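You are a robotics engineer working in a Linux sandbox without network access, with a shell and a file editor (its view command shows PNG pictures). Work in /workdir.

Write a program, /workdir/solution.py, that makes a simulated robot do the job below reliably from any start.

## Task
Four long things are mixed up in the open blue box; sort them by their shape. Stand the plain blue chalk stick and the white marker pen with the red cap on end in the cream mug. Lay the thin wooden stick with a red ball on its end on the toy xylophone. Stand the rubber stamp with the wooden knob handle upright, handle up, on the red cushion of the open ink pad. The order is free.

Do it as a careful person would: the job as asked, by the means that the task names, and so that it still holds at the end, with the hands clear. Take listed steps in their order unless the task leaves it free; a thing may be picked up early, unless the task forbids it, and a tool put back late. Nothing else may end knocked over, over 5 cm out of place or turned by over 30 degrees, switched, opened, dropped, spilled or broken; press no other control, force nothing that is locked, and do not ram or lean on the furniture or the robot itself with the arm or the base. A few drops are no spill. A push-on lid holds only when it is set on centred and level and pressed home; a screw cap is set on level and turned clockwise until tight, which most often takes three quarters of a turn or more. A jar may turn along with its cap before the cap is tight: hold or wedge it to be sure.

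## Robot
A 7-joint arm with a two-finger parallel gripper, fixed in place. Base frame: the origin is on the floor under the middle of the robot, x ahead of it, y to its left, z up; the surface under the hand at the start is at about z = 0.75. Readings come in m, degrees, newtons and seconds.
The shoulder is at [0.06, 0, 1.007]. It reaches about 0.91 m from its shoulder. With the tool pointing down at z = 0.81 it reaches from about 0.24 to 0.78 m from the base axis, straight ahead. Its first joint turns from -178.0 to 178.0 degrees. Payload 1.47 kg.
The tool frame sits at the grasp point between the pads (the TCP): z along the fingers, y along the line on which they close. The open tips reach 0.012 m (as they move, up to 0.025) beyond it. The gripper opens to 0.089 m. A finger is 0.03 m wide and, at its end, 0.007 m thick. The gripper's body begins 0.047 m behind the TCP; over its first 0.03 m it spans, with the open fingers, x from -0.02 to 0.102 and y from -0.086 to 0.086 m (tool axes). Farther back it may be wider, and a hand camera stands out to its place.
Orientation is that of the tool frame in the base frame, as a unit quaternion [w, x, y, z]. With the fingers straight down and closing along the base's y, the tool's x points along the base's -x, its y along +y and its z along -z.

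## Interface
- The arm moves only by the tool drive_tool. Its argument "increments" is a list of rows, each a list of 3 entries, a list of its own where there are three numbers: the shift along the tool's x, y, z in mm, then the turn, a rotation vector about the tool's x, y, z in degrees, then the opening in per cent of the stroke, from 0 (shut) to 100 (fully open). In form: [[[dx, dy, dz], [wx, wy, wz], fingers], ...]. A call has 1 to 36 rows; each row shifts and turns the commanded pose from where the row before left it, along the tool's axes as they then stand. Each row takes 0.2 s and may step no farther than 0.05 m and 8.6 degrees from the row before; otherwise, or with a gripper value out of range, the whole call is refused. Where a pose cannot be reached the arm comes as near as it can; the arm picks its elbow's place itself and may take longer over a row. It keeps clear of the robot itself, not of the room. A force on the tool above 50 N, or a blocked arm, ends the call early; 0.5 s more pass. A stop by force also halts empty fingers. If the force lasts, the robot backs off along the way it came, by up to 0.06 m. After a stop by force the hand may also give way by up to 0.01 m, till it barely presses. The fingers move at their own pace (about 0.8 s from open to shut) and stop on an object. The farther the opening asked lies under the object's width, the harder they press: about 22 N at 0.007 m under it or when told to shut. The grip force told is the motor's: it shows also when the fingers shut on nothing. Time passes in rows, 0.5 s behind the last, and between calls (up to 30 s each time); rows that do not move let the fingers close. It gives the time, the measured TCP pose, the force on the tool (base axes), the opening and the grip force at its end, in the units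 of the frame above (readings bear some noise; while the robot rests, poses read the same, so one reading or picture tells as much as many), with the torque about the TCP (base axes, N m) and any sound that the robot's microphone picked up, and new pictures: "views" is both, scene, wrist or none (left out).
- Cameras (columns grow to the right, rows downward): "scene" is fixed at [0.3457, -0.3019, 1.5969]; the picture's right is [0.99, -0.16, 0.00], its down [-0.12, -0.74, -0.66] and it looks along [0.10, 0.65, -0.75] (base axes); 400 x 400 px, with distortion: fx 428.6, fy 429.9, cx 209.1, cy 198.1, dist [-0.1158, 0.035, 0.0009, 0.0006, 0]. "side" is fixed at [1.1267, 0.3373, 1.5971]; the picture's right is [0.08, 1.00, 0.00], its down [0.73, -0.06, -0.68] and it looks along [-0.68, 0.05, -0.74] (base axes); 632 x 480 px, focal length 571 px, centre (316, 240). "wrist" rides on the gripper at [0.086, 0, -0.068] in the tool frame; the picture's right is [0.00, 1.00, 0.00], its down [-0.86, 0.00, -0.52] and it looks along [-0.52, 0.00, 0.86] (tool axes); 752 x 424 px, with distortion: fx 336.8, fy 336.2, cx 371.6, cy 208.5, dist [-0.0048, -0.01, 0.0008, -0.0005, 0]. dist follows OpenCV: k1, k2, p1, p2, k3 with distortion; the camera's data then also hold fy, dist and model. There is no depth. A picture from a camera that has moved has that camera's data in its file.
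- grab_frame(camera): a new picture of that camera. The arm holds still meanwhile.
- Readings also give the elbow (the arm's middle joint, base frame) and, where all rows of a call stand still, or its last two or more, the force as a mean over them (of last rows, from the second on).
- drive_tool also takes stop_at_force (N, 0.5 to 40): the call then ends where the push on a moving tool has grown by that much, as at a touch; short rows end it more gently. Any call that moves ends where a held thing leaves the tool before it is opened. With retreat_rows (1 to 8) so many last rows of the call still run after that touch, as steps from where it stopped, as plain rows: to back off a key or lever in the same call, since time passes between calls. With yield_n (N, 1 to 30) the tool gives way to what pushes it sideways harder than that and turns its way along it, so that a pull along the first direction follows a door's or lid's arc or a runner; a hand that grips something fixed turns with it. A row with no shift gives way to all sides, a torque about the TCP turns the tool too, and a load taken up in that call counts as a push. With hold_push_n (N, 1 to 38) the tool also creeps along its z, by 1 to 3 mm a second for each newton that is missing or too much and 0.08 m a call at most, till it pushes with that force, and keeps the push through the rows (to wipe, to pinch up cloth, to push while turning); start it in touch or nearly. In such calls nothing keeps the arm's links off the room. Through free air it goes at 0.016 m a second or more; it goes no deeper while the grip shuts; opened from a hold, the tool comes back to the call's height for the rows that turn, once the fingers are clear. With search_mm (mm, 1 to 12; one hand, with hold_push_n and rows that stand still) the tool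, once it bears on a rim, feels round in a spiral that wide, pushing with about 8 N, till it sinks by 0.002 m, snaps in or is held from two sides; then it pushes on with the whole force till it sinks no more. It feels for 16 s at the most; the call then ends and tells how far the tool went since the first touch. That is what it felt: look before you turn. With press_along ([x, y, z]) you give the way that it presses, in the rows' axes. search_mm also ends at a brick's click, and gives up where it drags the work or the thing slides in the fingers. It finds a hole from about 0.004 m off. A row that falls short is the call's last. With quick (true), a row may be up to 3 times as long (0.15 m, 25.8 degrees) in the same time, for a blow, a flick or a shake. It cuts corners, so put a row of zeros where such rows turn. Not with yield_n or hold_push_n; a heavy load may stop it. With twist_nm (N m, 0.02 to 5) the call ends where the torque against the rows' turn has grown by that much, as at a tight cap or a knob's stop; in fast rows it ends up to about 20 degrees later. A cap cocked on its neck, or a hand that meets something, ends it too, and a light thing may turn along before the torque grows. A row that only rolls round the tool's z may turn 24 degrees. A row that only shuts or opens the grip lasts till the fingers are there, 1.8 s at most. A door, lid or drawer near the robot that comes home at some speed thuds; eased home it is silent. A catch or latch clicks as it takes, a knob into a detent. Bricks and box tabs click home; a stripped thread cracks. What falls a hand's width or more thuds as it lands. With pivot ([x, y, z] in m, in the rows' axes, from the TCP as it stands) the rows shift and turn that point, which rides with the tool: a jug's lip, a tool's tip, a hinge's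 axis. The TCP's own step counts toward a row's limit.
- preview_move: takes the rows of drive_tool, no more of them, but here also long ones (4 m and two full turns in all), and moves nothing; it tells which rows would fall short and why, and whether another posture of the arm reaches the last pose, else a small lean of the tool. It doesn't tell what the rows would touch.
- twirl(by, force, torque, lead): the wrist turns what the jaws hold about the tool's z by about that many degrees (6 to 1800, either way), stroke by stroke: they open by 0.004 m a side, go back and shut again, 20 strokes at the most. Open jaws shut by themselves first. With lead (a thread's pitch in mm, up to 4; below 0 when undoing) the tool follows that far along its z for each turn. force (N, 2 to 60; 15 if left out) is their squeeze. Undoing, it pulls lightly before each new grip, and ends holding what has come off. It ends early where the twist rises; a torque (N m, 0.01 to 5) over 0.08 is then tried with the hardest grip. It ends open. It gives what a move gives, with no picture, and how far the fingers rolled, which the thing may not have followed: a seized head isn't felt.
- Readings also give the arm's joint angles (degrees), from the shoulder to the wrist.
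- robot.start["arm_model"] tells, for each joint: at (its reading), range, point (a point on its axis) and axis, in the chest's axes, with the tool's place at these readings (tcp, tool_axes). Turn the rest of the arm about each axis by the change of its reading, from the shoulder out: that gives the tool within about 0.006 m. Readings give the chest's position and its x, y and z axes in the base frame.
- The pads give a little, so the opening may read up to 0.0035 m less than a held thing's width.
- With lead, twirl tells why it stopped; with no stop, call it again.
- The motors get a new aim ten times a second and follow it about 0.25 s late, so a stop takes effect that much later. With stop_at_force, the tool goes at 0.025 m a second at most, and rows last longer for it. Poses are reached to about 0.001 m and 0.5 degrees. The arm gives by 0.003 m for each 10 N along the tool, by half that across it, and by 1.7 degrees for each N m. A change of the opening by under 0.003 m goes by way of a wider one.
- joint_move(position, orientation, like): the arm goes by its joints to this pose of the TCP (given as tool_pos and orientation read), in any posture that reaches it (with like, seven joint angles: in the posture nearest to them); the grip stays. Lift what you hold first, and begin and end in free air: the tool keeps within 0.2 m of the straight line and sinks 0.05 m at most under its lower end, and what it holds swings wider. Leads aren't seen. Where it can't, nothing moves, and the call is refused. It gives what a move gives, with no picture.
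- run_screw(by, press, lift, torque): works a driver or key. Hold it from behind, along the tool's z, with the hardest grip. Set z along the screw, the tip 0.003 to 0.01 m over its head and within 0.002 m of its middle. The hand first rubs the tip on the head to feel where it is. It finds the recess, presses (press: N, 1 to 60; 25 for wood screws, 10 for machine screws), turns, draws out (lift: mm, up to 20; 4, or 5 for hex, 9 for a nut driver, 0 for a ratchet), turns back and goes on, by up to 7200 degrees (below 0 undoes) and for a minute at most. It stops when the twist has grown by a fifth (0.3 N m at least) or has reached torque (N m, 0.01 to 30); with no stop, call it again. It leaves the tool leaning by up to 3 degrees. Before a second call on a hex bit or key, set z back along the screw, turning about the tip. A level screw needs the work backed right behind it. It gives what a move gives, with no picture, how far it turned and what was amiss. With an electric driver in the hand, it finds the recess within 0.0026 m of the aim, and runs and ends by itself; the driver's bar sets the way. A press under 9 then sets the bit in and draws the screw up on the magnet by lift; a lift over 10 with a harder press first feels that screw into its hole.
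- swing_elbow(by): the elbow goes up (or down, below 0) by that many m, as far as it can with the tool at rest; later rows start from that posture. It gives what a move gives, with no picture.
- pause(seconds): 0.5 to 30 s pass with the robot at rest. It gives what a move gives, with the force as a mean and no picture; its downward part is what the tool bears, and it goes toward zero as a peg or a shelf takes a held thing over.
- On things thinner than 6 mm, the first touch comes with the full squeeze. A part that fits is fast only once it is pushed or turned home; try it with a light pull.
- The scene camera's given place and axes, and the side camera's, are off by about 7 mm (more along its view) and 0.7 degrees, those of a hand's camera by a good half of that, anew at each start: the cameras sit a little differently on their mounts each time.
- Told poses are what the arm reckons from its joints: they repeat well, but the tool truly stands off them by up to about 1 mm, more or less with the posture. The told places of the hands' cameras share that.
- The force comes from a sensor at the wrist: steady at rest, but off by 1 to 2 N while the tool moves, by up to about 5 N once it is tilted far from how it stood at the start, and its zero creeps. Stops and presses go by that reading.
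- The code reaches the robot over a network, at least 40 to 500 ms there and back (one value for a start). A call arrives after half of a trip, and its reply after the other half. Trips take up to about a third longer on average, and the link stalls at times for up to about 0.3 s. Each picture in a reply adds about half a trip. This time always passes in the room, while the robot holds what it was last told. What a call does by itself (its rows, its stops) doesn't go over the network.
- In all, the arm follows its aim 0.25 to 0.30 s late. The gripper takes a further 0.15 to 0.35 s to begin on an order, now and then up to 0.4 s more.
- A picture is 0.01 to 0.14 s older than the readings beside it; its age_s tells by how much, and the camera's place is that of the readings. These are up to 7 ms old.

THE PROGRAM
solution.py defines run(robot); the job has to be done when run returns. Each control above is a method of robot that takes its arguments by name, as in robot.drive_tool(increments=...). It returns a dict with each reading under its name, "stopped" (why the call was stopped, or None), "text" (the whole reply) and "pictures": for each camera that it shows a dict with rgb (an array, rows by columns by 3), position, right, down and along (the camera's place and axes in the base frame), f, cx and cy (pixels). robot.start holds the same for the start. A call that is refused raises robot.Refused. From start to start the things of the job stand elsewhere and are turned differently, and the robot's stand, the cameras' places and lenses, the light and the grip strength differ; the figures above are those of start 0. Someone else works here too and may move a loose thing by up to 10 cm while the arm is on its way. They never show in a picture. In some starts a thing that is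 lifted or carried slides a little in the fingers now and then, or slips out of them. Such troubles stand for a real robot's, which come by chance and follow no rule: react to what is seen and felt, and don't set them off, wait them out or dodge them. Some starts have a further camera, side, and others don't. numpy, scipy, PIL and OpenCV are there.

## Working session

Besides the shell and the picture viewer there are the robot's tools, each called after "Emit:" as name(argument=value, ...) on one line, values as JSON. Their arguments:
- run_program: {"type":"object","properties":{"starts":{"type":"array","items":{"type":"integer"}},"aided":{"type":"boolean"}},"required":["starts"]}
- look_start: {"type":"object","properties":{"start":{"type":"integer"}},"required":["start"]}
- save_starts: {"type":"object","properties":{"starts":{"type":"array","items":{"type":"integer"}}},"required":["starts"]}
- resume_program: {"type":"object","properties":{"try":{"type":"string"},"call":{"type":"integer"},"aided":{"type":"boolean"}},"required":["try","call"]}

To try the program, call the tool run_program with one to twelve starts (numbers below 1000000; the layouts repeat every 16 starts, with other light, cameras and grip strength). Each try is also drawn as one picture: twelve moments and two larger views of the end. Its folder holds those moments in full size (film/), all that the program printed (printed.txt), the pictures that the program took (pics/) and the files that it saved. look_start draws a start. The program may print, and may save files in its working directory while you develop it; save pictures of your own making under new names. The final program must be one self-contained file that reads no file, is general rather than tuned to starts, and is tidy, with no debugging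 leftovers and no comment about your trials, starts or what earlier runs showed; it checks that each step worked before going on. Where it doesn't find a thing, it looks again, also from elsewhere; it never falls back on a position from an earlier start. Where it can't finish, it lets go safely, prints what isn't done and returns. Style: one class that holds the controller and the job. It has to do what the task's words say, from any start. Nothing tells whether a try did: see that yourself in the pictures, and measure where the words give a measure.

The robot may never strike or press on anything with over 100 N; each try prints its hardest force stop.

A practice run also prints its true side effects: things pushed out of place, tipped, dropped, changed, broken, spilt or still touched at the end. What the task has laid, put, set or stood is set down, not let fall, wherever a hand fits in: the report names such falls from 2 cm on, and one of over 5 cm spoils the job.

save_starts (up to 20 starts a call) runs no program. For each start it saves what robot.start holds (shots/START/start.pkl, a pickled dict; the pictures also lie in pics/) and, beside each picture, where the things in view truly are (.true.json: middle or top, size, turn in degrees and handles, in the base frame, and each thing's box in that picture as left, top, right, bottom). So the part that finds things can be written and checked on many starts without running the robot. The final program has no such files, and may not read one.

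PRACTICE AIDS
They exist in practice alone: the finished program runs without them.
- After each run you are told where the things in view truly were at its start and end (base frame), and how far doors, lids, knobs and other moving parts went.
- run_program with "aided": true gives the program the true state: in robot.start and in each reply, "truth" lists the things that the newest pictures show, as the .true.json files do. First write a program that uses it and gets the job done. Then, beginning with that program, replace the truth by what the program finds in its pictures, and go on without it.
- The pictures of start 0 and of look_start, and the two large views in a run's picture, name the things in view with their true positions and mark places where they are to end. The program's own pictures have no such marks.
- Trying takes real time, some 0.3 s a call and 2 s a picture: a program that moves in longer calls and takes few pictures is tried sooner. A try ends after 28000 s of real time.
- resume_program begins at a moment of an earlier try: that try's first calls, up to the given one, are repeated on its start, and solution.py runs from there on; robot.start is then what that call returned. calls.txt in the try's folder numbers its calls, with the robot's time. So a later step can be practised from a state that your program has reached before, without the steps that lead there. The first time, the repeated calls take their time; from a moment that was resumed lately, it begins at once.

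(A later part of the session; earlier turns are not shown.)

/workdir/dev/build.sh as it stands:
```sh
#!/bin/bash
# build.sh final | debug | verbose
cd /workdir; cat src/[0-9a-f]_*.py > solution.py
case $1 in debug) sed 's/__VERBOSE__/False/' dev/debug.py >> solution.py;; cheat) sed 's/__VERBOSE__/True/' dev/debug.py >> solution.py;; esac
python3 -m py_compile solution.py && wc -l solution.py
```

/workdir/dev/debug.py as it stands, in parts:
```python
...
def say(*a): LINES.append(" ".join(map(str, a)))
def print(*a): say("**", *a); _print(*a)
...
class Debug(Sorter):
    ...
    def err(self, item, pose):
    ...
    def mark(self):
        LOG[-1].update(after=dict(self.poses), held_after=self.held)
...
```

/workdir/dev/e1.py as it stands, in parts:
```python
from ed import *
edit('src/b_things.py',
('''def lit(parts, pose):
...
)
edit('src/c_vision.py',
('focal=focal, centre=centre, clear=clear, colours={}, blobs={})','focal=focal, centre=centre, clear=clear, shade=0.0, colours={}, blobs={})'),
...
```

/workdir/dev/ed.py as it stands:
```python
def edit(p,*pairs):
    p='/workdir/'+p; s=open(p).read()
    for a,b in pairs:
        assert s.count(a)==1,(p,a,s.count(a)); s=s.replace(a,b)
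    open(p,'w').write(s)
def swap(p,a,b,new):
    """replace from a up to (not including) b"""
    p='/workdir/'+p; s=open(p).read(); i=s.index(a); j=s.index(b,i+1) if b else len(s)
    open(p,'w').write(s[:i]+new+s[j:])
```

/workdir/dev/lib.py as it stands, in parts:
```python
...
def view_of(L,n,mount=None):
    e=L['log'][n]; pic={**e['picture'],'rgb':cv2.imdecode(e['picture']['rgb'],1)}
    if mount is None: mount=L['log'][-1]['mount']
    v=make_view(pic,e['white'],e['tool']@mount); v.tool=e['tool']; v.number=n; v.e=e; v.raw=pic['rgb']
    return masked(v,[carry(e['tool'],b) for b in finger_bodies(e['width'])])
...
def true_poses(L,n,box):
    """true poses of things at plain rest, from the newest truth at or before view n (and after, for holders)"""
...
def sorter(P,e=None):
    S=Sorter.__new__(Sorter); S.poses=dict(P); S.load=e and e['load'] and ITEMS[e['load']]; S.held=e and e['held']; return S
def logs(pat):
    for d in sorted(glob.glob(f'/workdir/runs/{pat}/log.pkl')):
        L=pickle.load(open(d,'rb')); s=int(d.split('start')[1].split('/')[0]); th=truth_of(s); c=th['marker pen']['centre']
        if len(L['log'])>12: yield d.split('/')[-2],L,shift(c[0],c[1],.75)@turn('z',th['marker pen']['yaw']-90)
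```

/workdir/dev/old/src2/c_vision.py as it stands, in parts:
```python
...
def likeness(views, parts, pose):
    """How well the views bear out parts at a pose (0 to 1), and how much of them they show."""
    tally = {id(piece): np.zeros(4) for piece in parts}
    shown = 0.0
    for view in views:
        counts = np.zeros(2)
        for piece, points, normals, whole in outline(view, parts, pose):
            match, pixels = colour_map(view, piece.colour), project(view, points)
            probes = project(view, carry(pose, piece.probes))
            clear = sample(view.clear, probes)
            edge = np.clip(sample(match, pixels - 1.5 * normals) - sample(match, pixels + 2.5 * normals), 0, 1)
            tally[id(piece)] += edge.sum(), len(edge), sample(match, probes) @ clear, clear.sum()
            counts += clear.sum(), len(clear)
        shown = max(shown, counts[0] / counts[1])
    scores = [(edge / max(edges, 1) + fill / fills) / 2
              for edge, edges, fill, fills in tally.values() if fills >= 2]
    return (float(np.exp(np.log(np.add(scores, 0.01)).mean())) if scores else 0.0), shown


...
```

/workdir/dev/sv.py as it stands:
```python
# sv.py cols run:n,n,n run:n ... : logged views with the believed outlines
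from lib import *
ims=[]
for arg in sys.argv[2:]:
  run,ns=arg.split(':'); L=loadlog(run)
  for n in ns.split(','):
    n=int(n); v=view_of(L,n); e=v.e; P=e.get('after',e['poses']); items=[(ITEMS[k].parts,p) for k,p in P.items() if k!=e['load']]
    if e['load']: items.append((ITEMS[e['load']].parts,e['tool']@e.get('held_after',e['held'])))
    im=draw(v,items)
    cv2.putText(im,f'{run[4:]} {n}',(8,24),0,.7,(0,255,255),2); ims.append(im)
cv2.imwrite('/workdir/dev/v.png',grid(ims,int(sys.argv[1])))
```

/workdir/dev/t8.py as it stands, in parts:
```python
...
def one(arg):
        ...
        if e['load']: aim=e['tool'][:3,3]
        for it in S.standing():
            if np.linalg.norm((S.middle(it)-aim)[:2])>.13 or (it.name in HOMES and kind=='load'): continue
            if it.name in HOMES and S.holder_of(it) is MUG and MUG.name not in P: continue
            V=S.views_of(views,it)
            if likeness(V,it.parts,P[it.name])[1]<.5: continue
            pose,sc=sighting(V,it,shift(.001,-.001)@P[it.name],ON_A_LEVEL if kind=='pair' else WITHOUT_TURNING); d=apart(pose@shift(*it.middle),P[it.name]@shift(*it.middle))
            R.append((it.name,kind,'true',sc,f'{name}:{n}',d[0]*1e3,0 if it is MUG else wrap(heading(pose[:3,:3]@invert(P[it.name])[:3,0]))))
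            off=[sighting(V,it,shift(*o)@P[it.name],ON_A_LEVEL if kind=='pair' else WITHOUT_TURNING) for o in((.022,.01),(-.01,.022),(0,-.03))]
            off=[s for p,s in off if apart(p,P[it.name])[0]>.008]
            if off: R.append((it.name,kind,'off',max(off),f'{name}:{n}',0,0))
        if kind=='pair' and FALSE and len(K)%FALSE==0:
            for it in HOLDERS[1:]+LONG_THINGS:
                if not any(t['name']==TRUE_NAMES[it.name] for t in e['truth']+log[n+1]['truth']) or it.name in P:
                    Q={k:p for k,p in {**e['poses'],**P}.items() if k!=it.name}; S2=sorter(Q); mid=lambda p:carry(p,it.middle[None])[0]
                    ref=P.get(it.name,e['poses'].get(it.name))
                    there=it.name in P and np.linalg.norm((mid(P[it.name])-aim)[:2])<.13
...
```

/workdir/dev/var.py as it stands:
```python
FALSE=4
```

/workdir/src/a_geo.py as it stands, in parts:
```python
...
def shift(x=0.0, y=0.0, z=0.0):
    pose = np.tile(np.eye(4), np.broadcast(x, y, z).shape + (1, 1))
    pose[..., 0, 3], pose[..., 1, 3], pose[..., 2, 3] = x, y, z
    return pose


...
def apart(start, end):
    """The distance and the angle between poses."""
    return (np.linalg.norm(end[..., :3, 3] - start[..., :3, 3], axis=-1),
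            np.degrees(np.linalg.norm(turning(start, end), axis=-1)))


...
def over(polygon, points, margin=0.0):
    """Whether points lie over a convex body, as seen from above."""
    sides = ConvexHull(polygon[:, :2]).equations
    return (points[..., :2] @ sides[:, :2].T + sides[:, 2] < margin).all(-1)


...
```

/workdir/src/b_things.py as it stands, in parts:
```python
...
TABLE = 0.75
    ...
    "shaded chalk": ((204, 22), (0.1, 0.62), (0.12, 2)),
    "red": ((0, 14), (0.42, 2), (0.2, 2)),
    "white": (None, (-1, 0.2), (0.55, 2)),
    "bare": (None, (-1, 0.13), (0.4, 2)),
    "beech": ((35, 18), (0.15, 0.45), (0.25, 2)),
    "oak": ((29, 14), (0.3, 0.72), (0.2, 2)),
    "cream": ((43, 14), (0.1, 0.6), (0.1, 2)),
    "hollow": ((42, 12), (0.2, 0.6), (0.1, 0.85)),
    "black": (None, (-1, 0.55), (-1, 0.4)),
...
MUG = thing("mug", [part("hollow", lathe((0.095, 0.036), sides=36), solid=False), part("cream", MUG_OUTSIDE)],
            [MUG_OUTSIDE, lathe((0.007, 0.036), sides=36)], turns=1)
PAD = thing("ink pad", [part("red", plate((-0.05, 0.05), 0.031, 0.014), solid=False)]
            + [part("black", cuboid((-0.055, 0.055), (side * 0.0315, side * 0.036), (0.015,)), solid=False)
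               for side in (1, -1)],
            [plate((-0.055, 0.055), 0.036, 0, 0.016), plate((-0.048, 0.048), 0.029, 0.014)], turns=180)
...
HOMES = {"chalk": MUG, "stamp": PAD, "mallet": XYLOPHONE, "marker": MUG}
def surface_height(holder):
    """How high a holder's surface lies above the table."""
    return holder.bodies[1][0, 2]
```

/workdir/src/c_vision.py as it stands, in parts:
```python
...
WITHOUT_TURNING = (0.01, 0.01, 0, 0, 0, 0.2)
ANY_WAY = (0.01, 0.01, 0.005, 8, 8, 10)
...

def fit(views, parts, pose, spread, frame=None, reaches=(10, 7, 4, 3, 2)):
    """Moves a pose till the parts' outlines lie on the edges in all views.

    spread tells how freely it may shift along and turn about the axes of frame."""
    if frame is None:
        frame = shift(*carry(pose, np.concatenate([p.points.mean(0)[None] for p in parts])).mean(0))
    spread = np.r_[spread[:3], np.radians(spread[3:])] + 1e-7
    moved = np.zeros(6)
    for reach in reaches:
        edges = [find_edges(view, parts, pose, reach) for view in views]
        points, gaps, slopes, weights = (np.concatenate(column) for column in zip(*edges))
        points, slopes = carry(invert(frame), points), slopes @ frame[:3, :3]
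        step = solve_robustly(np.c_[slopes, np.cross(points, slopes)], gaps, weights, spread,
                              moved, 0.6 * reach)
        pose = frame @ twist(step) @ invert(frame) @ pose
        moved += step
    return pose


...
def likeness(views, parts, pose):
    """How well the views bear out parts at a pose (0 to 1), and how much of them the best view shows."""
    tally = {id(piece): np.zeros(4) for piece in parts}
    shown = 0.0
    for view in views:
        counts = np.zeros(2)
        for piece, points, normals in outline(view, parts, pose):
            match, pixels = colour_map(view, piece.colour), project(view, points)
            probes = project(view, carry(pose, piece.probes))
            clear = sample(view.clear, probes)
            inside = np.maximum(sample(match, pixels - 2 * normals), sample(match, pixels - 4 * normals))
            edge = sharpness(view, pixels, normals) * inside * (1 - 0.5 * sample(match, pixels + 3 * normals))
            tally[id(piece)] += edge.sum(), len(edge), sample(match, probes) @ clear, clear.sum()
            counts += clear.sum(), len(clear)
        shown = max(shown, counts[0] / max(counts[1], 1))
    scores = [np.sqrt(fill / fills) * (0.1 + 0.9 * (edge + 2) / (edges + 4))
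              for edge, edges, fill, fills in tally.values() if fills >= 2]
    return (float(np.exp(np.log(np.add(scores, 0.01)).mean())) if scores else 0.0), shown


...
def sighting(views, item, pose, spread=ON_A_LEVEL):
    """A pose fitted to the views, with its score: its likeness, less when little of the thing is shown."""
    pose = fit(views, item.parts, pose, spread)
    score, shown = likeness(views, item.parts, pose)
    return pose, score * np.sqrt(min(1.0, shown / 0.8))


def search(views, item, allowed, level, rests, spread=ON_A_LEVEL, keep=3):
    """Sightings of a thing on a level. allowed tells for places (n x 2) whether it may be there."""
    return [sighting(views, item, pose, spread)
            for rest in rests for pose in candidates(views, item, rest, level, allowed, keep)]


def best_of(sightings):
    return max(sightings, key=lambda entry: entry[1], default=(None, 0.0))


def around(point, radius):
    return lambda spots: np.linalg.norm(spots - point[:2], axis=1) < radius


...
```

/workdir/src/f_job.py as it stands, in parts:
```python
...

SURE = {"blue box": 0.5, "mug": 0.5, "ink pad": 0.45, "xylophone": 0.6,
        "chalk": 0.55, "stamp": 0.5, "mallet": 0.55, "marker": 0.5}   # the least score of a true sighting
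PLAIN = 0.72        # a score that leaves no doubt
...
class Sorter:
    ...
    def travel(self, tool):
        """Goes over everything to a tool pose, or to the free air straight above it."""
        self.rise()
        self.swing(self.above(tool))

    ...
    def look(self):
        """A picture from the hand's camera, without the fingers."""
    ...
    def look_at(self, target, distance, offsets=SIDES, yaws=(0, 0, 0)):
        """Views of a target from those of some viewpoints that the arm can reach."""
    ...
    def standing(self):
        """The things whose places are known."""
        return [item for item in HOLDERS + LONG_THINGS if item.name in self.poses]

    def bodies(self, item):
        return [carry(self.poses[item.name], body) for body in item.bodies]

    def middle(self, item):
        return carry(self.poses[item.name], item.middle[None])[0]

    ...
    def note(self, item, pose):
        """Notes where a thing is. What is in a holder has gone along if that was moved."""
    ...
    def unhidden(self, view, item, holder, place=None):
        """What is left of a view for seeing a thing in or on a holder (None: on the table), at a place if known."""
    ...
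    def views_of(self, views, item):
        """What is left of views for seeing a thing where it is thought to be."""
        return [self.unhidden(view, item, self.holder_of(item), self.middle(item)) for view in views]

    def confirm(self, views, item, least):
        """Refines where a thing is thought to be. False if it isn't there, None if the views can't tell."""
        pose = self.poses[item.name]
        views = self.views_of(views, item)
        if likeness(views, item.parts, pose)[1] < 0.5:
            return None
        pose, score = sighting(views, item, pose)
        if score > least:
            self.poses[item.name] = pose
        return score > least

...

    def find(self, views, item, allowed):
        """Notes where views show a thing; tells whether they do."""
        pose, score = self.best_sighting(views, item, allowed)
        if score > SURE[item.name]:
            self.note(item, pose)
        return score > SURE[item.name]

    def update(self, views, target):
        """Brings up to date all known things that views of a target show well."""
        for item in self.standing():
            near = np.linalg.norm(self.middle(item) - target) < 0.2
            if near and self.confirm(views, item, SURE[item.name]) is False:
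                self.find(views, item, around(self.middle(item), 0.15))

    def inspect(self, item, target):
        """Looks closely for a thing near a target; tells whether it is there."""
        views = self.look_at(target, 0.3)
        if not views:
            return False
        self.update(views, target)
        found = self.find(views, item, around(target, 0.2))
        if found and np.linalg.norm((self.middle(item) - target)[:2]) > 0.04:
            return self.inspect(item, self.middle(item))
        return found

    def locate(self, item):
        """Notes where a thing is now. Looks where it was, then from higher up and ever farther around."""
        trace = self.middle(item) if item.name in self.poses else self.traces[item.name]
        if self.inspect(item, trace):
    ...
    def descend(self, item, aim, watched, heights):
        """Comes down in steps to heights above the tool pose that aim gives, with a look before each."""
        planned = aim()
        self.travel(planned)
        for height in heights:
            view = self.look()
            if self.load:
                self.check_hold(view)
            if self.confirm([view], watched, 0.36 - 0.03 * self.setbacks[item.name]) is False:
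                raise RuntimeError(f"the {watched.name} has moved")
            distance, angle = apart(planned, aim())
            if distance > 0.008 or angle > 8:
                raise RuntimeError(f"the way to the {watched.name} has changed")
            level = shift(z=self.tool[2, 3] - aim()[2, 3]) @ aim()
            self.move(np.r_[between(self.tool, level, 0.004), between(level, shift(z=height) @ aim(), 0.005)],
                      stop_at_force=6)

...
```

View /workdir/dev/v.png

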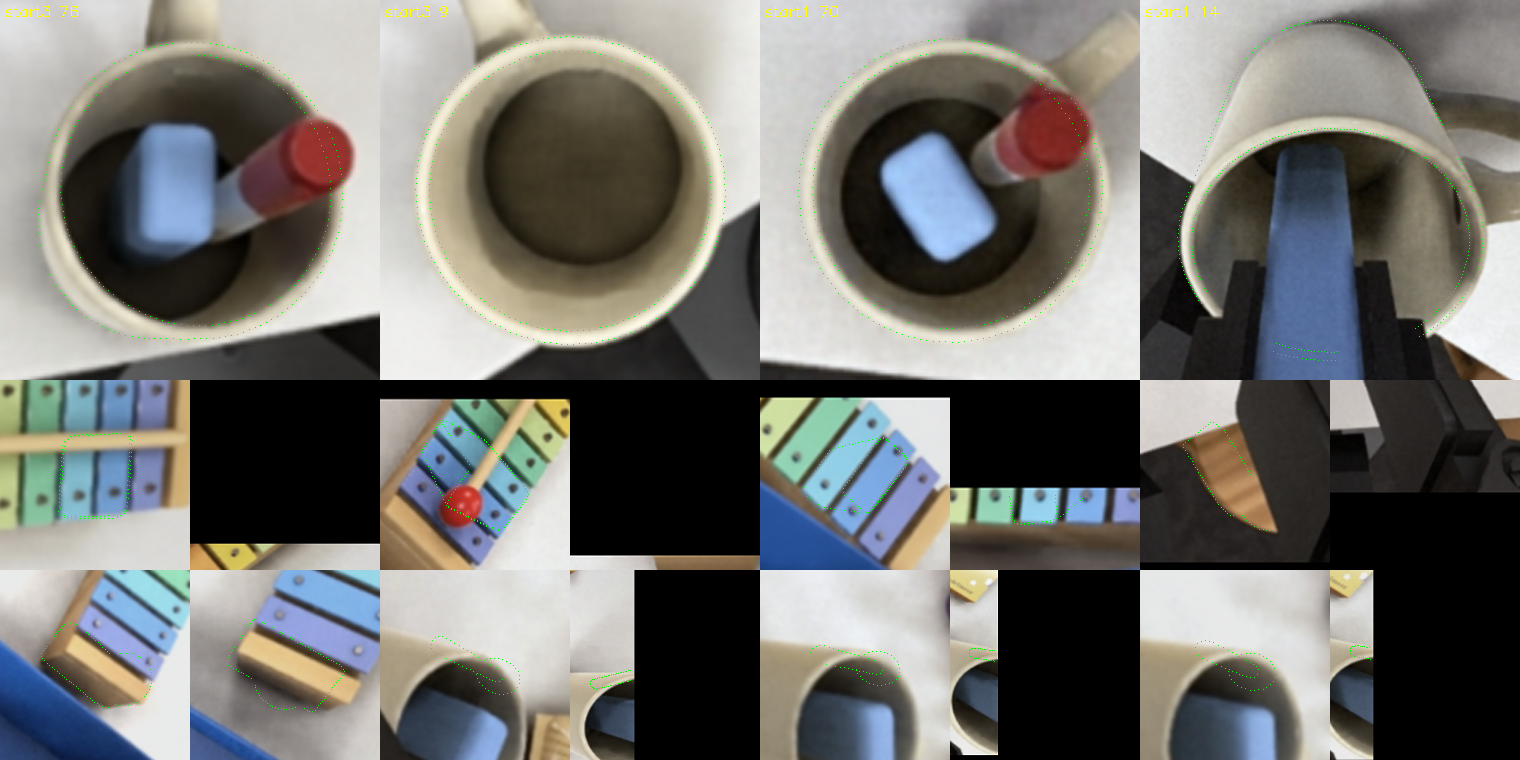

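```bash
cd /workdir/dev; export OMP_NUM_THREADS=1; python3 - <<'E'
from ed import *
edit('src/b_things.py',('"cream": ((43, 14), (0.1, 0.6), (0.1, 2)),','"cream": ((43, 16), (0.06, 0.6), (0.1, 2)),'),
('"hollow": ((42, 12), (0.2, 0.6), (0.1, 0.85)),','"hollow": ((42, 14), (0.13, 0.6), (0.06, 0.85)),'),
('"oak": ((29, 14), (0.3, 0.72), (0.2, 2)),','"oak": ((29, 14), (0.25, 0.72), (0.1, 2)),'),
('"red": ((0, 14), (0.42, 2), (0.2, 2)),','"red": ((0, 16), (0.42, 2), (0.12, 2)),'),
('"white": (None, (-1, 0.2), (0.55, 2)),','"white": (None, (-1, 0.24), (0.4, 2)),'))
edit('src/c_vision.py',
('''    """How well the views bear out parts at a pose (0 to 1), and how much of them the best view shows."""''',
 '''    """How well the views bear out parts at a pose (0 to 1), and how much of them they show."""'''),
('    shown = 0.0\n','    shown = []\n'),
('shown = max(shown, counts[0] / max(counts[1], 1))','shown.append(counts[0] / max(counts[1], 1))'),
('if scores else 0.0), shown','if scores else 0.0), (max(shown) + np.mean(shown)) / 2'),
('return pose, score * np.sqrt(min(1.0, shown / 0.8))','return pose, score * min(1.0, 0.2 + shown)'))
swap('src/f_job.py','    def confirm(','    def update(','''    def in_sight(self, views, item):
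        return likeness(self.views_of(views, item), item.parts, self.poses[item.name])[1] > 0.45

    def grounds(self, views, item, allowed):
        """What a thing may rest on: the holder (None: the table), the views of it, the places and the level."""
        for holder in self.standing() if item.name in HOMES else ():
            if holder.name not in HOMES and (holder is not MUG or HOMES[item.name] is MUG):
                yield (holder, [self.unhidden(view, item, holder) for view in views],
                       lambda spots, body=self.bodies(holder)[0]: allowed(spots) & over(body, spots, 0.02),
                       TABLE + surface_height(holder))
        yield None, [self.unhidden(view, item, None) for view in views], allowed, TABLE

    def best_sighting(self, views, item, allowed):
        """Searches views for a thing: at rest, else leaning or on top of something."""
        grounds = list(self.grounds(views, item, allowed))
        found = [entry for _, shown, places, level in grounds
                 for entry in search(shown, item, places, level, item.rests)]
        if item.name in self.poses:
            found.append(sighting(self.views_of(views, item), item, self.poses[item.name]))
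        if item.name in HOMES and best_of(found)[1] < PLAIN and len(views) > 1:
            for holder, shown, places, level in grounds:
                odd = search(shown, item, places, level, item.leans, ANY_WAY, keep=1)
                for rise in (0.012, 0.025, 0.045, 0.09) if holder is None else (0.012,):
                    odd += search(shown, item, places, level + rise, item.rests, ANY_WAY, keep=1)
                found += [(pose, score - 0.08) for pose, score in odd]
        return best_of(found)

    def find(self, views, item, allowed):
        """Notes where views show a thing; tells whether they do."""
        pose, score = self.best_sighting(views, item, allowed)
        if score > SURE[item.name]:
            self.note(item, pose)
        return score > SURE[item.name]

    def confirm(self, view, item, patience):
        """Refines a thing's place from close by. False if it isn't there or seems more likely to be elsewhere."""
        pose, score = sighting(self.views_of([view], item), item, self.poses[item.name], WITHOUT_TURNING)
        rival = self.best_sighting([view], item, around(self.middle(item), 0.15))[1]
        if score < 0.14 / patience or rival > score + 0.15 * patience:
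            return False
        self.poses[item.name] = pose
        return True

''')
edit('src/f_job.py',
('''            near = np.linalg.norm(self.middle(item) - target) < 0.2
            if near and self.confirm(views, item, SURE[item.name]) is False:
''','''            if item is not sought and np.linalg.norm(self.middle(item) - target) < 0.16 and self.in_sight(views, item):
'''),
('''    def update(self, views, target):
        """Brings up to date all known things that views of a target show well."""''','''    def update(self, views, target, sought):
        """Brings up to date the other things that views of a target show well."""'''),
('self.update(views, target)','self.update(views, target, item)'),
('''    def inspect(self, item, target):
        """Looks closely for a thing near a target; tells whether it is there."""
        views = self.look_at(target, 0.3)
        if not views:
            return False
        self.update(views, target, item)
        found = self.find(views, item, around(target, 0.2))
        if found and np.linalg.norm((self.middle(item) - target)[:2]) > 0.04:
            return self.inspect(item, self.middle(item))
        return found
''','''    def inspect(self, item, target):
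        """Looks closely for a thing near a target, and once more if it is well off it. Tells whether it is there."""
        for _ in range(3):
            views = self.look_at(target, 0.3)
            if not views:
                break
            self.update(views, target, item)
            if not self.find(views, item, around(target, 0.2)):
                break
            if around(target, 0.05)(self.middle(item)[None, :2]):
                return True
            target = self.middle(item)
        return False
'''),
('''            if self.confirm([view], watched, 0.36 - 0.03 * self.setbacks[item.name]) is False:
''','''            if self.in_sight([view], watched) and not self.confirm(view, watched, 1 + self.setbacks[item.name] / 3):
'''),
('''        self.travel(planned)
        for height in heights:
            view = self.look()
''','''        self.travel(planned)
        for height in heights:
            view = self.look()
            if height == heights[0] and not self.in_sight([view], watched):
                self.locate(watched)
                self.travel(planned)
                view = self.look()
'''),
('''SURE = {"blue box": 0.5, "mug": 0.5, "ink pad": 0.45, "xylophone": 0.6,
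        "chalk": 0.55, "stamp": 0.5, "mallet": 0.55, "marker": 0.5} ''','''SURE = {"blue box": 0.5, "mug": 0.36, "ink pad": 0.42, "xylophone": 0.55,
        "chalk": 0.52, "stamp": 0.55, "mallet": 0.55, "marker": 0.45} '''),
)
swap('dev/debug.py','    def confirm(','    def find(','''    def confirm(self, view, item, patience):
        before = self.poses[item.name]; ok = super().confirm(view, item, patience); self.mark()
        d = apart(before, self.poses[item.name])
        say(f"  confirm {item.name} v{view.number} {ok} {self.score([view], item)} moved {1e3*d[0]:.1f}mm {d[1]:.1f}deg {self.err(item, self.poses[item.name])}")
        return ok
''')
edit('dev/t8.py',("            off=[sighting(V,it,shift(*o)","""            if kind!='pair' and FALSE:
                if not sorter(P,e).confirm(views[0],it,1): R.append((it.name,'find','alarm',sc,f'{name}:{n}',0,0))
                o=.02*np.array([np.cos(n),np.sin(n)]); S3=sorter({**P,it.name:shift(*o)@P[it.name]},e)
                if S3.in_sight(views,it) and S3.confirm(views[0],it,1) and apart(S3.poses[it.name],P[it.name])[0]>.006: R.append((it.name,'find','unnoticed',sc,f'{name}:{n}',0,0))
            off=[sighting(V,it,shift(*o)"""))
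E
echo "FALSE=4" > var.py; time python3 t8.py '01[01]_*'
```

```text
blue box
   load n=38 true 0.40(start5:14) 0.46 0.69 err 1.1/5.9mm 0.0/0.1deg off 0.42 0.78
   near n=57 true 0.10(start4:104) 0.35 0.53 err 1.3/3.2mm 0.0/0.2deg off 0.35 0.70
   pair n=66 true 0.81(start2:50) 0.85 0.92 err 0.8/2.4mm 0.1/0.3deg off 0.65 0.72
    find-alarm n=1 0.10(4:104) find-unnoticed n=50 0.94(3:56) 0.88(0:28) 0.88(0:26)
mug
   load n=14 true 0.40(start3:14) 0.42 0.63 err 0.7/1.3mm 0.0/0.0deg off 0.16 0.23
   pair n=55 true 0.46(start9:72) 0.51 0.64 err 0.4/1.7mm 0.0/0.0deg off 0.21 0.32
    far-any n=40 0.26(4:127) 0.26(5:78) 0.23(4:95) find-right n=14 0.50(9:70) 0.51(3:74) 0.52(9:78)
ink pad
   load n=14 true 0.43(start2:65) 0.47 0.55 err 1.0/2.4mm 0.0/0.1deg off 0.33 0.41
   pair n=27 true 0.57(start9:36) 0.65 0.74 err 0.9/2.8mm 0.2/0.6deg off 0.44 0.51
    far-any n=40 0.20(5:70) 0.14(0:54) 0.13(1:40) find-right n=5 0.48(2:104) 0.58(9:36) 0.73(1:20) find-wrong n=1 0.49(3:20 24mm)
xylophone
   load n=7 true 0.43(start9:47) 0.55 0.66 err 1.5/2.4mm 0.1/0.1deg off 0.07 0.38
   pair n=19 true 0.89(start9:48) 0.90 0.93 err 0.7/2.3mm 0.2/0.3deg off 0.46 0.64
    far-any n=40 0.02(4:15) 0.00(9:78) 0.00(9:70) find-right n=4 0.92(1:40) 0.95(0:54) 0.96(2:70)
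chalk
   near n=19 true 0.62(start4:18) 0.62 0.69 err 1.2/1.8mm 0.0/0.0deg off 0.14 0.25
   pair n=64 true 0.59(start5:72) 0.71 0.84 err 0.5/1.9mm 0.4/1.4deg off 0.22 0.40
    far-any n=40 0.59(9:50) 0.53(4:65) 0.50(4:53) find-right n=17 0.64(5:78) 0.67(5:70) 0.78(4:27)
stamp
   near n=48 true 0.34(start3:11) 0.48 0.75 err 1.0/2.5mm 0.0/0.0deg off 0.21 0.33
   pair n=45 true 0.74(start9:74) 0.79 0.81 err 0.6/1.9mm 0.6/3.1deg off 0.32 0.48
    far-any n=40 0.56(2:30) 0.55(2:22) 0.52(5:34) find-alarm n=5 0.49(0:10) 0.45(3:10) 0.44(9:12) find-right n=12 0.76(9:36) 0.77(2:104) 0.80(4:27)
mallet
   near n=16 true 0.61(start4:23) 0.84 0.92 err 0.7/1.4mm 0.0/0.2deg off 0.01 0.53
   pair n=25 true 0.88(start2:18) 0.92 0.96 err 0.8/1.7mm 0.1/0.5deg off 0.09 0.34
    far-any n=40 0.36(4:127) 0.35(5:34) 0.35(5:70) find-right n=7 0.92(2:30) 0.95(0:54) 0.95(3:40)
marker
   near n=87 true 0.19(start2:72) 0.46 0.67 err 1.4/3.8mm 0.0/0.2deg off 0.06 0.42
   pair n=83 true 0.76(start1:68) 0.84 0.87 err 1.5/2.8mm 0.2/1.2deg off 0.14 0.40
    far-any n=40 0.39(5:78) 0.29(9:50) 0.26(3:74) find-alarm n=1 0.19(2:72) find-right n=23 0.82(1:70) 0.83(3:74) 0.84(3:40) find-unnoticed n=1 0.29(1:47)
real	4m50.948s
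user	6m33.680s
sys	0m7.480s
```

```bash
cd /workdir/dev; export OMP_NUM_THREADS=1; python3 - <<'E'
from ed import *
edit('src/c_vision.py',
('def fit(views, parts, pose, spread, frame=None, reaches=(10, 7, 4, 3, 2)):','def fit(views, parts, pose, spread, frame=None):'),
('''    for reach in reaches:
        edges = [find''','''    size = parts[0].width * views[0].focal[0] / apart(views[0].pose, frame)[0]   # in pixels
    for reach in np.geomspace(np.clip(0.35 * size, 10, 28), 2, 6).round():
        edges = [find'''))
E
./build.sh cheat; cat > t11.py <<'E'
from lib import *
_,L,box=next(logs('010_start3')); V=[view_of(L,20),view_of(L,21)]; P=true_poses(L,20,box); S=sorter({k:p for k,p in P.items() if k!='ink pad'})
p,s=S.best_sighting(V,PAD,around(P['ink pad'][:3,3],.3)); print(s,apart(p,P['ink pad']))
E
python3 t11.py
```

```text
1409 solution.py
0.7813499526570872 (np.float64(0.00159190658755192), np.float64(179.65893095277914))
```

Emit:
run_program(starts=[0,1,6,7,8,10], aided=true)

```text
start 0: the program ran to its end; ended at 404 s after 185 calls; force stops 0; side effects: none; picture: runs/012_start0/film.png
truly, at the start (base frame, m): chalk stick middle [0.485, 0.275, 0.802], turned -90.0 degrees; rubber stamp middle [0.42, 0.265, 0.793], turned -90.0 degrees; ink pad top [0.34, 0.74, 0.764], turned -135.0 degrees; marker pen middle [0.45, 0.35, 0.763], turned 0.0 degrees; xylophone mallet middle [0.45, 0.422, 0.765], turned -32.0 degrees; toy xylophone middle [0.653, 0.26, 0.771], turned -105.0 degrees; gift box middle [0.45, 0.35, 0.798], turned -90.0 degrees; mug middle [0.276, 0.163, 0.797], turned -74.0 degrees; gift box lid middle [0.599, 0.67, 0.839], turned -88.0 degrees
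truly, at the end (base frame, m): chalk stick middle [0.27, 0.185, 0.805], turned -77.0 degrees; rubber stamp middle [0.34, 0.739, 0.803], turned -136.0 degrees; ink pad top [0.34, 0.74, 0.764], turned -135.0 degrees; marker pen middle [0.455, 0.27, 0.762], turned -22.0 degrees; xylophone mallet middle [0.646, 0.262, 0.802], turned 165.0 degrees; toy xylophone middle [0.653, 0.26, 0.771], turned -105.0 degrees; song book middle [0.611, 0.07, 0.756], turned -102.0 degrees; teddy bear middle [0.81, 0.076, 0.768]; gift box middle [0.45, 0.35, 0.798], turned -90.0 degrees; wooden lorry middle [0.876, 0.286, 0.777], turned -70.0 degrees; front wheels middle [0.886, 0.258, 0.763], turned to -0.0 degrees (shut 0.0, open 360.0); rear wheels middle [0.866, 0.314, 0.763], turned to -0.0 degrees (shut 0.0, open 360.0); mug middle [0.276, 0.163, 0.797], turned -74.0 degrees; dice game middle [0.962, 0.328, 0.765], turned -100.0 degrees; wipes pack middle [0.726, -0.145, 0.76], turned -132.0 degrees
truly, parts that move: rear wheels turns from 0 (shut) to 360 (open) degrees: -0 at the start, -0 to -0 on the way, -0 at the end; front wheels turns from 0 (shut) to 360 (open) degrees: -0 at the start, -0 to -0 on the way, -0 at the end
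marker: the marker has moved
marker: no clear way to move the marker
marker: no clear way to move the marker
marker: no clear way to move the marker
marker: no clear way to move the marker
marker: no clear way to move the marker
not done: marker
end t 403.8 calls 185 pics 78 cpu 57

start 1: the program ran to its end; ended at 417 s after 209 calls; force stops 0; side effects: none; picture: runs/012_start1/film.png
truly, at the start (base frame, m): chalk stick middle [0.535, 0.225, 0.802], turned -90.0 degrees; mug top [0.313, 0.221, 0.757], turned -40.0 degrees; rubber stamp middle [0.47, 0.215, 0.793], turned -90.0 degrees; ink pad top [0.371, 0.696, 0.764], turned -81.0 degrees; marker pen middle [0.5, 0.3, 0.763], turned 0.0 degrees; xylophone mallet middle [0.5, 0.372, 0.765], turned -32.0 degrees; toy xylophone middle [0.74, 0.318, 0.771], turned 84.0 degrees; mug middle [0.327, 0.209, 0.797], turned -40.0 degrees; gift box middle [0.5, 0.3, 0.798], turned -90.0 degrees
truly, at the end (base frame, m): chalk stick middle [0.316, 0.215, 0.805], turned -49.0 degrees; rubber stamp middle [0.368, 0.695, 0.803], turned 99.0 degrees; ink pad top [0.371, 0.696, 0.764], turned -81.0 degrees; marker pen middle [0.299, 0.228, 0.824], turned -108.0 degrees; xylophone mallet middle [0.746, 0.319, 0.802], turned 174.0 degrees; toy xylophone middle [0.74, 0.318, 0.771], turned 84.0 degrees; mug middle [0.327, 0.209, 0.797], turned -40.0 degrees; gift box middle [0.5, 0.3, 0.798], turned -90.0 degrees
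truly, parts that move: rear wheels turns from 0 (shut) to 360 (open) degrees: -0 at the start, -0 to -0 on the way, -0 at the end; front wheels turns from 0 (shut) to 360 (open) degrees: -0 at the start, -0 to -0 on the way, -0 at the end
marker: the way to the mug has changed
all four things are in their places
end t 417.0 calls 209 pics 83 cpu 37

start 6: the program ran to its end; ended at 496 s after 229 calls; force stops 0; side effects: none; picture: runs/012_start6/film.png
truly, at the start (base frame, m): chalk stick middle [0.485, -0.475, 0.802], turned -90.0 degrees; mug top [0.345, -0.607, 0.757], turned -75.0 degrees; rubber stamp middle [0.42, -0.485, 0.793], turned -90.0 degrees; ink pad top [0.375, 0.127, 0.764], turned -144.0 degrees; marker pen middle [0.45, -0.4, 0.763], turned 0.0 degrees; xylophone mallet middle [0.45, -0.328, 0.765], turned -32.0 degrees; toy xylophone middle [0.701, -0.372, 0.771], turned 175.0 degrees; gift box lid middle [0.599, -0.08, 0.839], turned -88.0 degrees; gift box middle [0.45, -0.4, 0.798], turned -90.0 degrees; gift box middle [0.599, -0.08, 0.798], turned -88.0 degrees
truly, at the end (base frame, m): chalk stick middle [0.351, -0.601, 0.805], turned -124.0 degrees; mug top [0.346, -0.605, 0.757], turned -74.0 degrees; rubber stamp middle [0.377, 0.126, 0.803], turned -142.0 degrees; ink pad top [0.375, 0.127, 0.764], turned -144.0 degrees; marker pen middle [0.334, -0.62, 0.824], turned 16.0 degrees; xylophone mallet middle [0.701, -0.366, 0.802], turned -95.0 degrees; toy xylophone middle [0.701, -0.372, 0.771], turned 175.0 degrees; mug middle [0.351, -0.622, 0.797], turned -74.0 degrees; gift box middle [0.45, -0.4, 0.798], turned -90.0 degrees; song book middle [0.611, -0.68, 0.756], turned -102.0 degrees
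truly, parts that move: rear wheels turns from 0 (shut) to 360 (open) degrees: -0 at the start, -0 to -0 on the way, -0 at the end; front wheels turns from 0 (shut) to 360 (open) degrees: -0 at the start, -0 to -0 on the way, -0 at the end; kitchen scale tare button slides from 0 (shut) to 2 (open) mm: -0 at the start, -0 to -0 on the way, -0 at the end
all four things are in their places
end t 495.8 calls 229 pics 93 cpu 37

start 7: the program ran to its end; ended at 398 s after 227 calls; force stops 0; side effects: none; picture: runs/012_start7/film.png
truly, at the start (base frame, m): chalk stick middle [0.535, 0.225, 0.802], turned -90.0 degrees; mug top [0.296, -0.047, 0.757], turned -37.0 degrees; rubber stamp middle [0.47, 0.215, 0.793], turned -90.0 degrees; ink pad top [0.332, 0.387, 0.764], turned 10.0 degrees; marker pen middle [0.5, 0.3, 0.763], turned 0.0 degrees; xylophone mallet middle [0.5, 0.372, 0.765], turned -32.0 degrees; toy xylophone middle [0.734, 0.332, 0.771], turned 174.0 degrees; gift box middle [0.5, 0.3, 0.798], turned -90.0 degrees; ink pad middle [0.326, 0.423, 0.758], turned 10.0 degrees; song book middle [0.661, 0.02, 0.756], turned -102.0 degrees; mug middle [0.31, -0.058, 0.797], turned -37.0 degrees
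truly, at the end (base frame, m): chalk stick middle [0.535, 0.225, 0.802], turned -90.0 degrees; mug top [0.296, -0.047, 0.757], turned -37.0 degrees; rubber stamp middle [0.331, 0.387, 0.803], turned 9.0 degrees; ink pad top [0.332, 0.387, 0.764], turned 10.0 degrees; marker pen middle [0.5, 0.3, 0.763], turned 0.0 degrees; xylophone mallet middle [0.736, 0.338, 0.802], turned -95.0 degrees; toy xylophone middle [0.734, 0.332, 0.771], turned 174.0 degrees; rear wheels middle [0.916, 0.264, 0.763], turned to -0.0 degrees (shut 0.0, open 360.0); wooden lorry middle [0.926, 0.236, 0.777], turned -70.0 degrees; gift box middle [0.5, 0.3, 0.798], turned -90.0 degrees; front wheels middle [0.936, 0.208, 0.763], turned to -0.0 degrees (shut 0.0, open 360.0); song book middle [0.661, 0.02, 0.756], turned -102.0 degrees; teddy bear middle [0.86, 0.026, 0.768]; dice game middle [1.012, 0.278, 0.765], turned -100.0 degrees; raisin box middle [1.0, 0.389, 0.761], turned -65.0 degrees; gift box lid middle [0.649, 0.62, 0.839], turned -88.0 degrees
truly, parts that move: rear wheels turns from 0 (shut) to 360 (open) degrees: -0 at the start, -0 to -0 on the way, -0 at the end; front wheels turns from 0 (shut) to 360 (open) degrees: -0 at the start, -0 to -0 on the way, -0 at the end
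chalk: a move is refused: it found no way there; nothing moved
chalk: a move is refused: it found no way there; nothing moved
chalk: a move is refused: it found no way there; nothing moved
chalk: a move is refused: it found no way there; nothing moved
chalk: a move is refused: it found no way there; nothing moved
chalk: a move is refused: it found no way there; nothing moved
chalk: a move is refused: it found no way there; nothing moved
chalk: a move is refused: it found no way there; nothing moved
chalk: a move is refused: it found no way there; nothing moved
chalk: a move is refused: it found no way there; nothing moved
marker: a move is refused: it found no way there; nothing moved
marker: a move is refused: it found no way there; nothing moved
marker: a move is refused: it found no way there; nothing moved
marker: a move is refused: it found no way there; nothing moved
marker: a move is refused: it found no way there; nothing moved
marker: a move is refused: it found no way there; nothing moved
marker: a move is refused: it found no way there; nothing moved
marker: a move is refused: it found no way there; nothing moved
marker: a move is refused: it found no way there; nothing moved
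marker: a move is refused: it found no way there; nothing moved
not done: chalk, marker
end t 397.9 calls 207 pics 96 cpu 59

start 8: the program ran to its end; ended at 579 s after 253 calls; force stops 0; side effects: none; picture: runs/012_start8/film.png
truly, at the start (base frame, m): chalk stick middle [0.485, 0.225, 0.802], turned -90.0 degrees; rubber stamp middle [0.42, 0.215, 0.793], turned -90.0 degrees; ink pad top [0.375, 0.609, 0.764], turned -112.0 degrees; marker pen middle [0.45, 0.3, 0.763], turned 0.0 degrees; xylophone mallet middle [0.45, 0.372, 0.765], turned -32.0 degrees; toy xylophone middle [0.641, 0.319, 0.771], turned 0.0 degrees; mug middle [0.238, 0.102, 0.797], turned 73.0 degrees; gift box middle [0.45, 0.3, 0.798], turned -90.0 degrees; song book middle [0.611, 0.02, 0.756], turned -102.0 degrees; nail polish bottle cap middle [0.581, -0.217, 0.795], turned -90.0 degrees; nail polish bottle cap middle [0.623, -0.205, 0.795], turned -90.0 degrees
truly, at the end (base frame, m): chalk stick middle [0.242, 0.075, 0.805], turned -52.0 degrees; rubber stamp middle [0.371, 0.61, 0.803], turned 69.0 degrees; ink pad top [0.375, 0.609, 0.764], turned -112.0 degrees; marker pen middle [0.454, 0.283, 0.763], turned 90.0 degrees; xylophone mallet middle [0.655, 0.323, 0.798], turned -86.0 degrees; toy xylophone middle [0.641, 0.319, 0.771], turned 0.0 degrees; gift box middle [0.452, 0.304, 0.798], turned -90.0 degrees; wooden lorry middle [0.876, 0.236, 0.777], turned -70.0 degrees; rear wheels middle [0.866, 0.264, 0.763], turned to -0.0 degrees (shut 0.0, open 360.0); song book middle [0.611, 0.02, 0.756], turned -102.0 degrees; front wheels middle [0.886, 0.208, 0.763], turned to -0.0 degrees (shut 0.0, open 360.0); teddy bear middle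 [0.81, 0.026, 0.768]; dice game middle [0.962, 0.278, 0.765], turned -100.0 degrees; gift box lid middle [0.599, 0.62, 0.839], turned -88.0 degrees; raisin box middle [0.95, 0.389, 0.761], turned -65.0 degrees; gift box middle [0.599, 0.62, 0.798], turned -88.0 degrees
truly, parts that move: rear wheels turns from 0 (shut) to 360 (open) degrees: -0 at the start, -0 to -0 on the way, -0 at the end; front wheels turns from 0 (shut) to 360 (open) degrees: -0 at the start, -0 to -0 on the way, -0 at the end; kitchen scale tare button slides from 0 (shut) to 2 (open) mm: -0 at the start, -0 to -0 on the way, -0 at the end
mallet: the mallet has slipped out
marker: a move has ended early: stopped in row 9: the force on the tool changed by as much as was asked; the commanded pose now lies on the row's line, as far along as the tool got
marker: the blue box has moved
marker: a move has ended early: stopped in row 8: the force on the tool changed by as much as was asked; the commanded pose now lies on the row's line, as far along as the tool got
marker: a move has ended early: stopped in row 6: the force on the tool changed by as much as was asked; the commanded pose now lies on the row's line, as far along as the tool got
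marker: the way to the blue box has changed
marker: a move has ended early: stopped in row 4: the force on the tool changed by as much as was asked; the commanded pose now lies on the row's line, as far along as the tool got
marker: the way to the blue box has changed
marker: a move has ended early: stopped in row 18: the force on the tool changed by as much as was asked; the commanded pose now lies on the row's line, as far along as the tool got
marker: a move has ended early: stopped in row 18: the force on the tool changed by as much as was asked; the commanded pose now lies on the row's line, as far along as the tool got
marker: a move has ended early: stopped in row 17: the force on the tool changed by as much as was asked; the commanded pose now lies on the row's line, as far along as the tool got
not done: marker
end t 579.2 calls 253 pics 99 cpu 64

start 10: the program ran to its end; ended at 439 s after 223 calls; force stops 0; side effects: none; picture: runs/012_start10/film.png
truly, at the start (base frame, m): chalk stick middle [0.485, 0.225, 0.802], turned -90.0 degrees; mug top [0.291, 0.088, 0.757], turned 165.0 degrees; rubber stamp middle [0.42, 0.215, 0.793], turned -90.0 degrees; ink pad top [0.397, 0.734, 0.764], turned 41.0 degrees; marker pen middle [0.45, 0.3, 0.763], turned 0.0 degrees; xylophone mallet middle [0.45, 0.372, 0.765], turned -32.0 degrees; toy xylophone middle [0.697, 0.229, 0.771], turned 127.0 degrees; mug middle [0.274, 0.093, 0.797], turned 165.0 degrees; nail polish bottle cap middle [0.581, -0.217, 0.795], turned -90.0 degrees; song book middle [0.611, 0.02, 0.756], turned -102.0 degrees; nail polish bottle cap middle [0.575, -0.247, 0.795], turned -90.0 degrees; nail polish bottle cap middle [0.551, -0.268, 0.795], turned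 -90.0 degrees; nail polish bottle cap middle [0.623, -0.205, 0.795], turned -90.0 degrees; nail polish bottle cap middle [0.527, -0.289, 0.795], turned -90.0 degrees; nail polish bottle cap middle [0.608, -0.232, 0.795], turned -90.0 degrees; nail polish bottle middle [0.581, -0.217, 0.786], turned -90.0 degrees
truly, at the end (base frame, m): chalk stick middle [0.294, 0.093, 0.805], turned -116.0 degrees; mug top [0.291, 0.088, 0.757], turned 165.0 degrees; rubber stamp middle [0.397, 0.735, 0.803], turned 56.0 degrees; ink pad top [0.397, 0.734, 0.764], turned 41.0 degrees; marker pen middle [0.287, 0.069, 0.824], turned 123.0 degrees; xylophone mallet middle [0.703, 0.233, 0.802], turned -142.0 degrees; toy xylophone middle [0.697, 0.229, 0.771], turned 128.0 degrees; mug middle [0.274, 0.093, 0.797], turned 165.0 degrees; rice cake bag middle [0.386, -0.289, 0.764], turned -167.0 degrees; nail polish bottle cap middle [0.581, -0.217, 0.795], turned -90.0 degrees; gift box middle [0.45, 0.3, 0.798], turned -90.0 degrees; song book middle [0.611, 0.02, 0.756], turned -102.0 degrees; nail polish bottle cap middle [0.527, -0.289, 0.795], turned -90.0 degrees; nail polish bottle cap middle [0.551, -0.268, 0.795], turned -90.0 degrees; nail polish bottle cap middle [0.575, -0.247, 0.795], turned -90.0 degrees; rice cake bag middle [0.452, -0.34, 0.791], turned 179.0 degrees
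truly, parts that move: rear wheels turns from 0 (shut) to 360 (open) degrees: -0 at the start, -0 to -0 on the way, -0 at the end; front wheels turns from 0 (shut) to 360 (open) degrees: -0 at the start, -0 to -0 on the way, -0 at the end; kitchen scale tare button slides from 0 (shut) to 2 (open) mm: -0 at the start, -0 to -0 on the way, -0 at the end
marker: the way to the mug has changed
all four things are in their places
end t 439.0 calls 223 pics 86 cpu 34
```

```bash
cd /workdir; grep -E "TRUTH|SLID|left the" runs/012_*/log.txt | cut -c10-150 | head -30; echo; grep -A22 -m1 "take marker" runs/012_start8/log.txt | cut -c1-135; grep -B4 -A8 "left the" runs/012_start8/log.txt | cut -c1-135; echo; grep -B7 "way to the mug" runs/012_start1/log.txt | cut -c1-135; grep -B3 -m1 "refused" runs/012_start7/log.txt | cut -c1-135; grep -i -m2 -B1 refus runs/012_start7/calls.txt | cut -c1-300
```

```text
start0/log.txt:  TRUTH marker pen moved [  5. -80.  -1.] between v48 and v49
start1/log.txt:  SLID chalk v16 base [ 1.4  1.3 -3.8] tool [ 1.9 -0.   3.8] tilt 1 up 1.00
start6/log.txt:  SLID chalk v16 base [-0.5 -0.4 -5.2] tool [-0.2  0.6  5.2] tilt 1 up 1.00
start6/log.txt:  SLID mallet v52 base [3.1 3.1 1.9] tool [-2.9 -3.2 -2.1] tilt 5 up 0.04
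start8/log.txt:  SLID chalk v25 base [-1.7  0.  -3.9] tool [-0.8 -1.1  4.1] tilt 0 up 1.00
start8/log.txt:  SLID mallet v48 base [ 1.7 -0.9 -4.4] tool [-3.1  0.2  3.7] tilt 22 up 0.05
start8/log.txt:   [call 120 t=236.4] stopped: stopped in row 10: the held thing left the tool; t F=[0.0, -0.4, 0.1] w=0.0 z=0.8412
start8/log.txt:  SLID marker v59 base [ -2.1  -1.6 -13. ] tool [-2.1  1.5 13. ] tilt 18 up 0.00
start8/log.txt:  SLID marker v76 base [-0.7 -2.7 -7.4] tool [-2.7 -0.8  7.4] tilt 45 up 0.00
start8/log.txt:  SLID marker v83 base [ 0.2 -3.8 -8.2] tool [-3.8  0.1  8.3] tilt 61 up -0.00
start8/log.txt:  SLID marker v86 base [ 0.2 -1.5 -3.7] tool [-1.5  0.2  3.7] tilt 66 up -0.00

take marker call 136 t=264
  confirm marker v57 True 0.72/0.83 moved 0.9mm 0.0deg err [ 1.5  0.5 -0. ] tilt 0
  confirm marker v58 True 0.52/0.83 moved 0.2mm 0.1deg err [ 1.3  0.5 -0. ] tilt 0
  hold marker v59 moved 0.0mm 0.0deg w=0.0167 err [ 2.1  1.6 13. ] tilt 18
  SLID marker v59 base [ -2.1  -1.6 -13. ] tool [-2.1  1.5 13. ] tilt 18 up 0.00
set marker call 145 t=289 lean 0 w=0.0167 grip=27.9
  hold marker v60 moved 0.0mm 0.0deg w=0.0167 err [ 0.4 -0.6  0.1] tilt 20
  confirm blue box v60 True 0.62/0.50 moved 1.5mm 0.0deg err [1.  1.6 0.5] tilt 0
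  hold marker v61 moved 0.0mm 0.0deg w=0.0167 err [ 1.  -0.  -0.4] tilt 20
  confirm blue box v61 True 0.36/0.50 moved 0.3mm 0.0deg err [0.6 1.6 0.5] tilt 0
   [call 151 t=304.4] stopped: stopped in row 9: the force on the tool changed by F=[0.0, -0.7, 1.1] w=0.0167 z=0.8123
** marker: a move has ended early: stopped in row 9: the force on the tool changed by as much as was asked; the commanded pose now lies
  find chalk v[62, 63] True 0.1s 0.81/1.00 [0.244 0.075 0.805] up 1.00 err [ 1.5 -0.3 -0. ] tilt 0
  find mug v[62, 63] True 0.1s 0.63/0.72 [0.237 0.081 0.798] up 1.00 err [ 1.  -0.3]
set marker call 157 t=321 lean 46 w=0.0167 grip=28.2
  hold marker v64 moved 0.0mm 0.0deg w=0.0167 err [ 0.2 -0.3 -1.2] tilt 25
  confirm blue box v64 True 0.61/0.50 moved 0.4mm 0.0deg err [0.8 1.9 0.5] tilt 0
  hold marker v65 moved 0.0mm 0.0deg w=0.0167 err [ 0.3 -0.1 -1.3] tilt 25
  confirm blue box v65 False 0.43/0.50 moved 0.0mm 0.0deg err [0.8 1.9 0.5] tilt 0
** marker: the blue box has moved
  find chalk v[66, 67] True 0.1s 0.83/1.00 [0.244 0.075 0.805] up 1.00 err [ 1.6 -0.5 -0. ] tilt 0
  find mug v[66, 67] True 0.1s 0.64/0.71 [0.237 0.081 0.798] up 1.00 err [ 1.1 -0.3]
set marker call 167 t=350 lean 46 w=0.0163 grip=27.5
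  hold mallet v49 moved 0.0mm 0.0deg w=0.008 err [-0.2  0.4 -0.3] tilt 23
  confirm xylophone v49 True 0.90/0.51 moved 0.4mm 0.0deg err [ 1.4 -0.2 -1. ] tilt 0
  hold mallet v50 moved 0.0mm 0.0deg w=0.0076 err [0.2 0.  0.3] tilt 23
  confirm xylophone v50 True 0.91/0.52 moved 0.3mm 0.0deg err [ 1.7 -0.3 -1. ] tilt 0
   [call 120 t=236.4] stopped: stopped in row 10: the held thing left the tool; t F=[0.0, -0.4, 0.1] w=0.0 z=0.8412
** mallet: the mallet has slipped out
  find xylophone v[51, 52] True 0.2s 0.70/1.00 [0.643 0.319 0.77 ] up 1.00 err [ 1.5 -0.3 -1. ] tilt 0
  find mallet v[51, 52] True 0.2s 0.90/1.00 [0.654 0.323 0.797] up 0.04 err [-0.7 -0.1  3. ] tilt 105
  find blue box v[53, 54] True 0.1s 0.99/0.98 [0.452 0.3   0.798] up 1.00 err [1.8 0.3 0.5] tilt 0
  find marker v[53, 54] True 0.4s 0.86/1.00 [0.452 0.301 0.763] up 0.00 err [ 1.7  1.4 -0. ] tilt 0
  find chalk v[55, 56] True 0.1s 0.83/0.98 [0.243 0.074 0.805] up 1.00 err [ 1.5 -0.9 -0. ] tilt 0
  find mug v[55, 56] True 0.1s 0.69/0.62 [0.237 0.081 0.798] up 1.00 err [ 0.9 -0.8]
take marker call 136 t=264

  confirm marker v58 True 0.82/1.00 moved 1.0mm 0.0deg err [-2.1 -0.   0. ] tilt 0
  confirm marker v59 True 0.79/1.00 moved 0.4mm 0.1deg err [-2.2  0.3  0. ] tilt 0
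  hold marker v60 moved 0.0mm 0.0deg w=0.0205 err [-1.   0.  -0.7] tilt 1
set marker call 155 t=320 lean 32 w=0.0205 grip=28.0
  find chalk v[62, 63] True 0.1s 0.89/1.00 [0.315 0.214 0.805] up 1.00 err [-1.3 -0.9 -0. ] tilt 0
  find mug v[62, 63] True 0.1s 0.72/0.68 [0.312 0.22  0.798] up 1.00 err [-0.8 -1.2]
  hold marker v64 moved 0.0mm 0.0deg w=0.0195 err [0.5 2.2 0.5] tilt 92
** marker: the way to the mug has changed
  find mallet v[8, 9] True 0.2s 0.96/1.00 [0.5   0.372 0.761] up 0.04 err [-0.4 -0.2 -0. ] tilt 0
  find marker v[8, 9] True 0.5s 0.86/1.00 [0.499 0.301 0.763] up 0.00 err [-0.7  1.   0. ] tilt 0
  find chalk v[8, 9] True 1.5s 0.68/1.00 [0.534 0.225 0.802] up 1.00 err [-0.8 -0.1 -0. ] tilt 0
** chalk: a move is refused: it found no way there; nothing moved
```

```bash
cd /workdir/dev; export OMP_NUM_THREADS=1; sed -i "s/e.get('held_after',e\['held'\])/e['held']/" sv.py; sed -i "s|^cv2.imwrite.*|cv2.imwrite('/workdir/dev/v.png',cv2.resize(grid(ims,int(sys.argv[1])),None,fx=.75,fy=.75,interpolation=cv2.INTER_AREA))|" sv.py; python3 sv.py 3 012_start8:25,48,59,76 012_start6:52 012_start1:64
```

```text
(no output)
```

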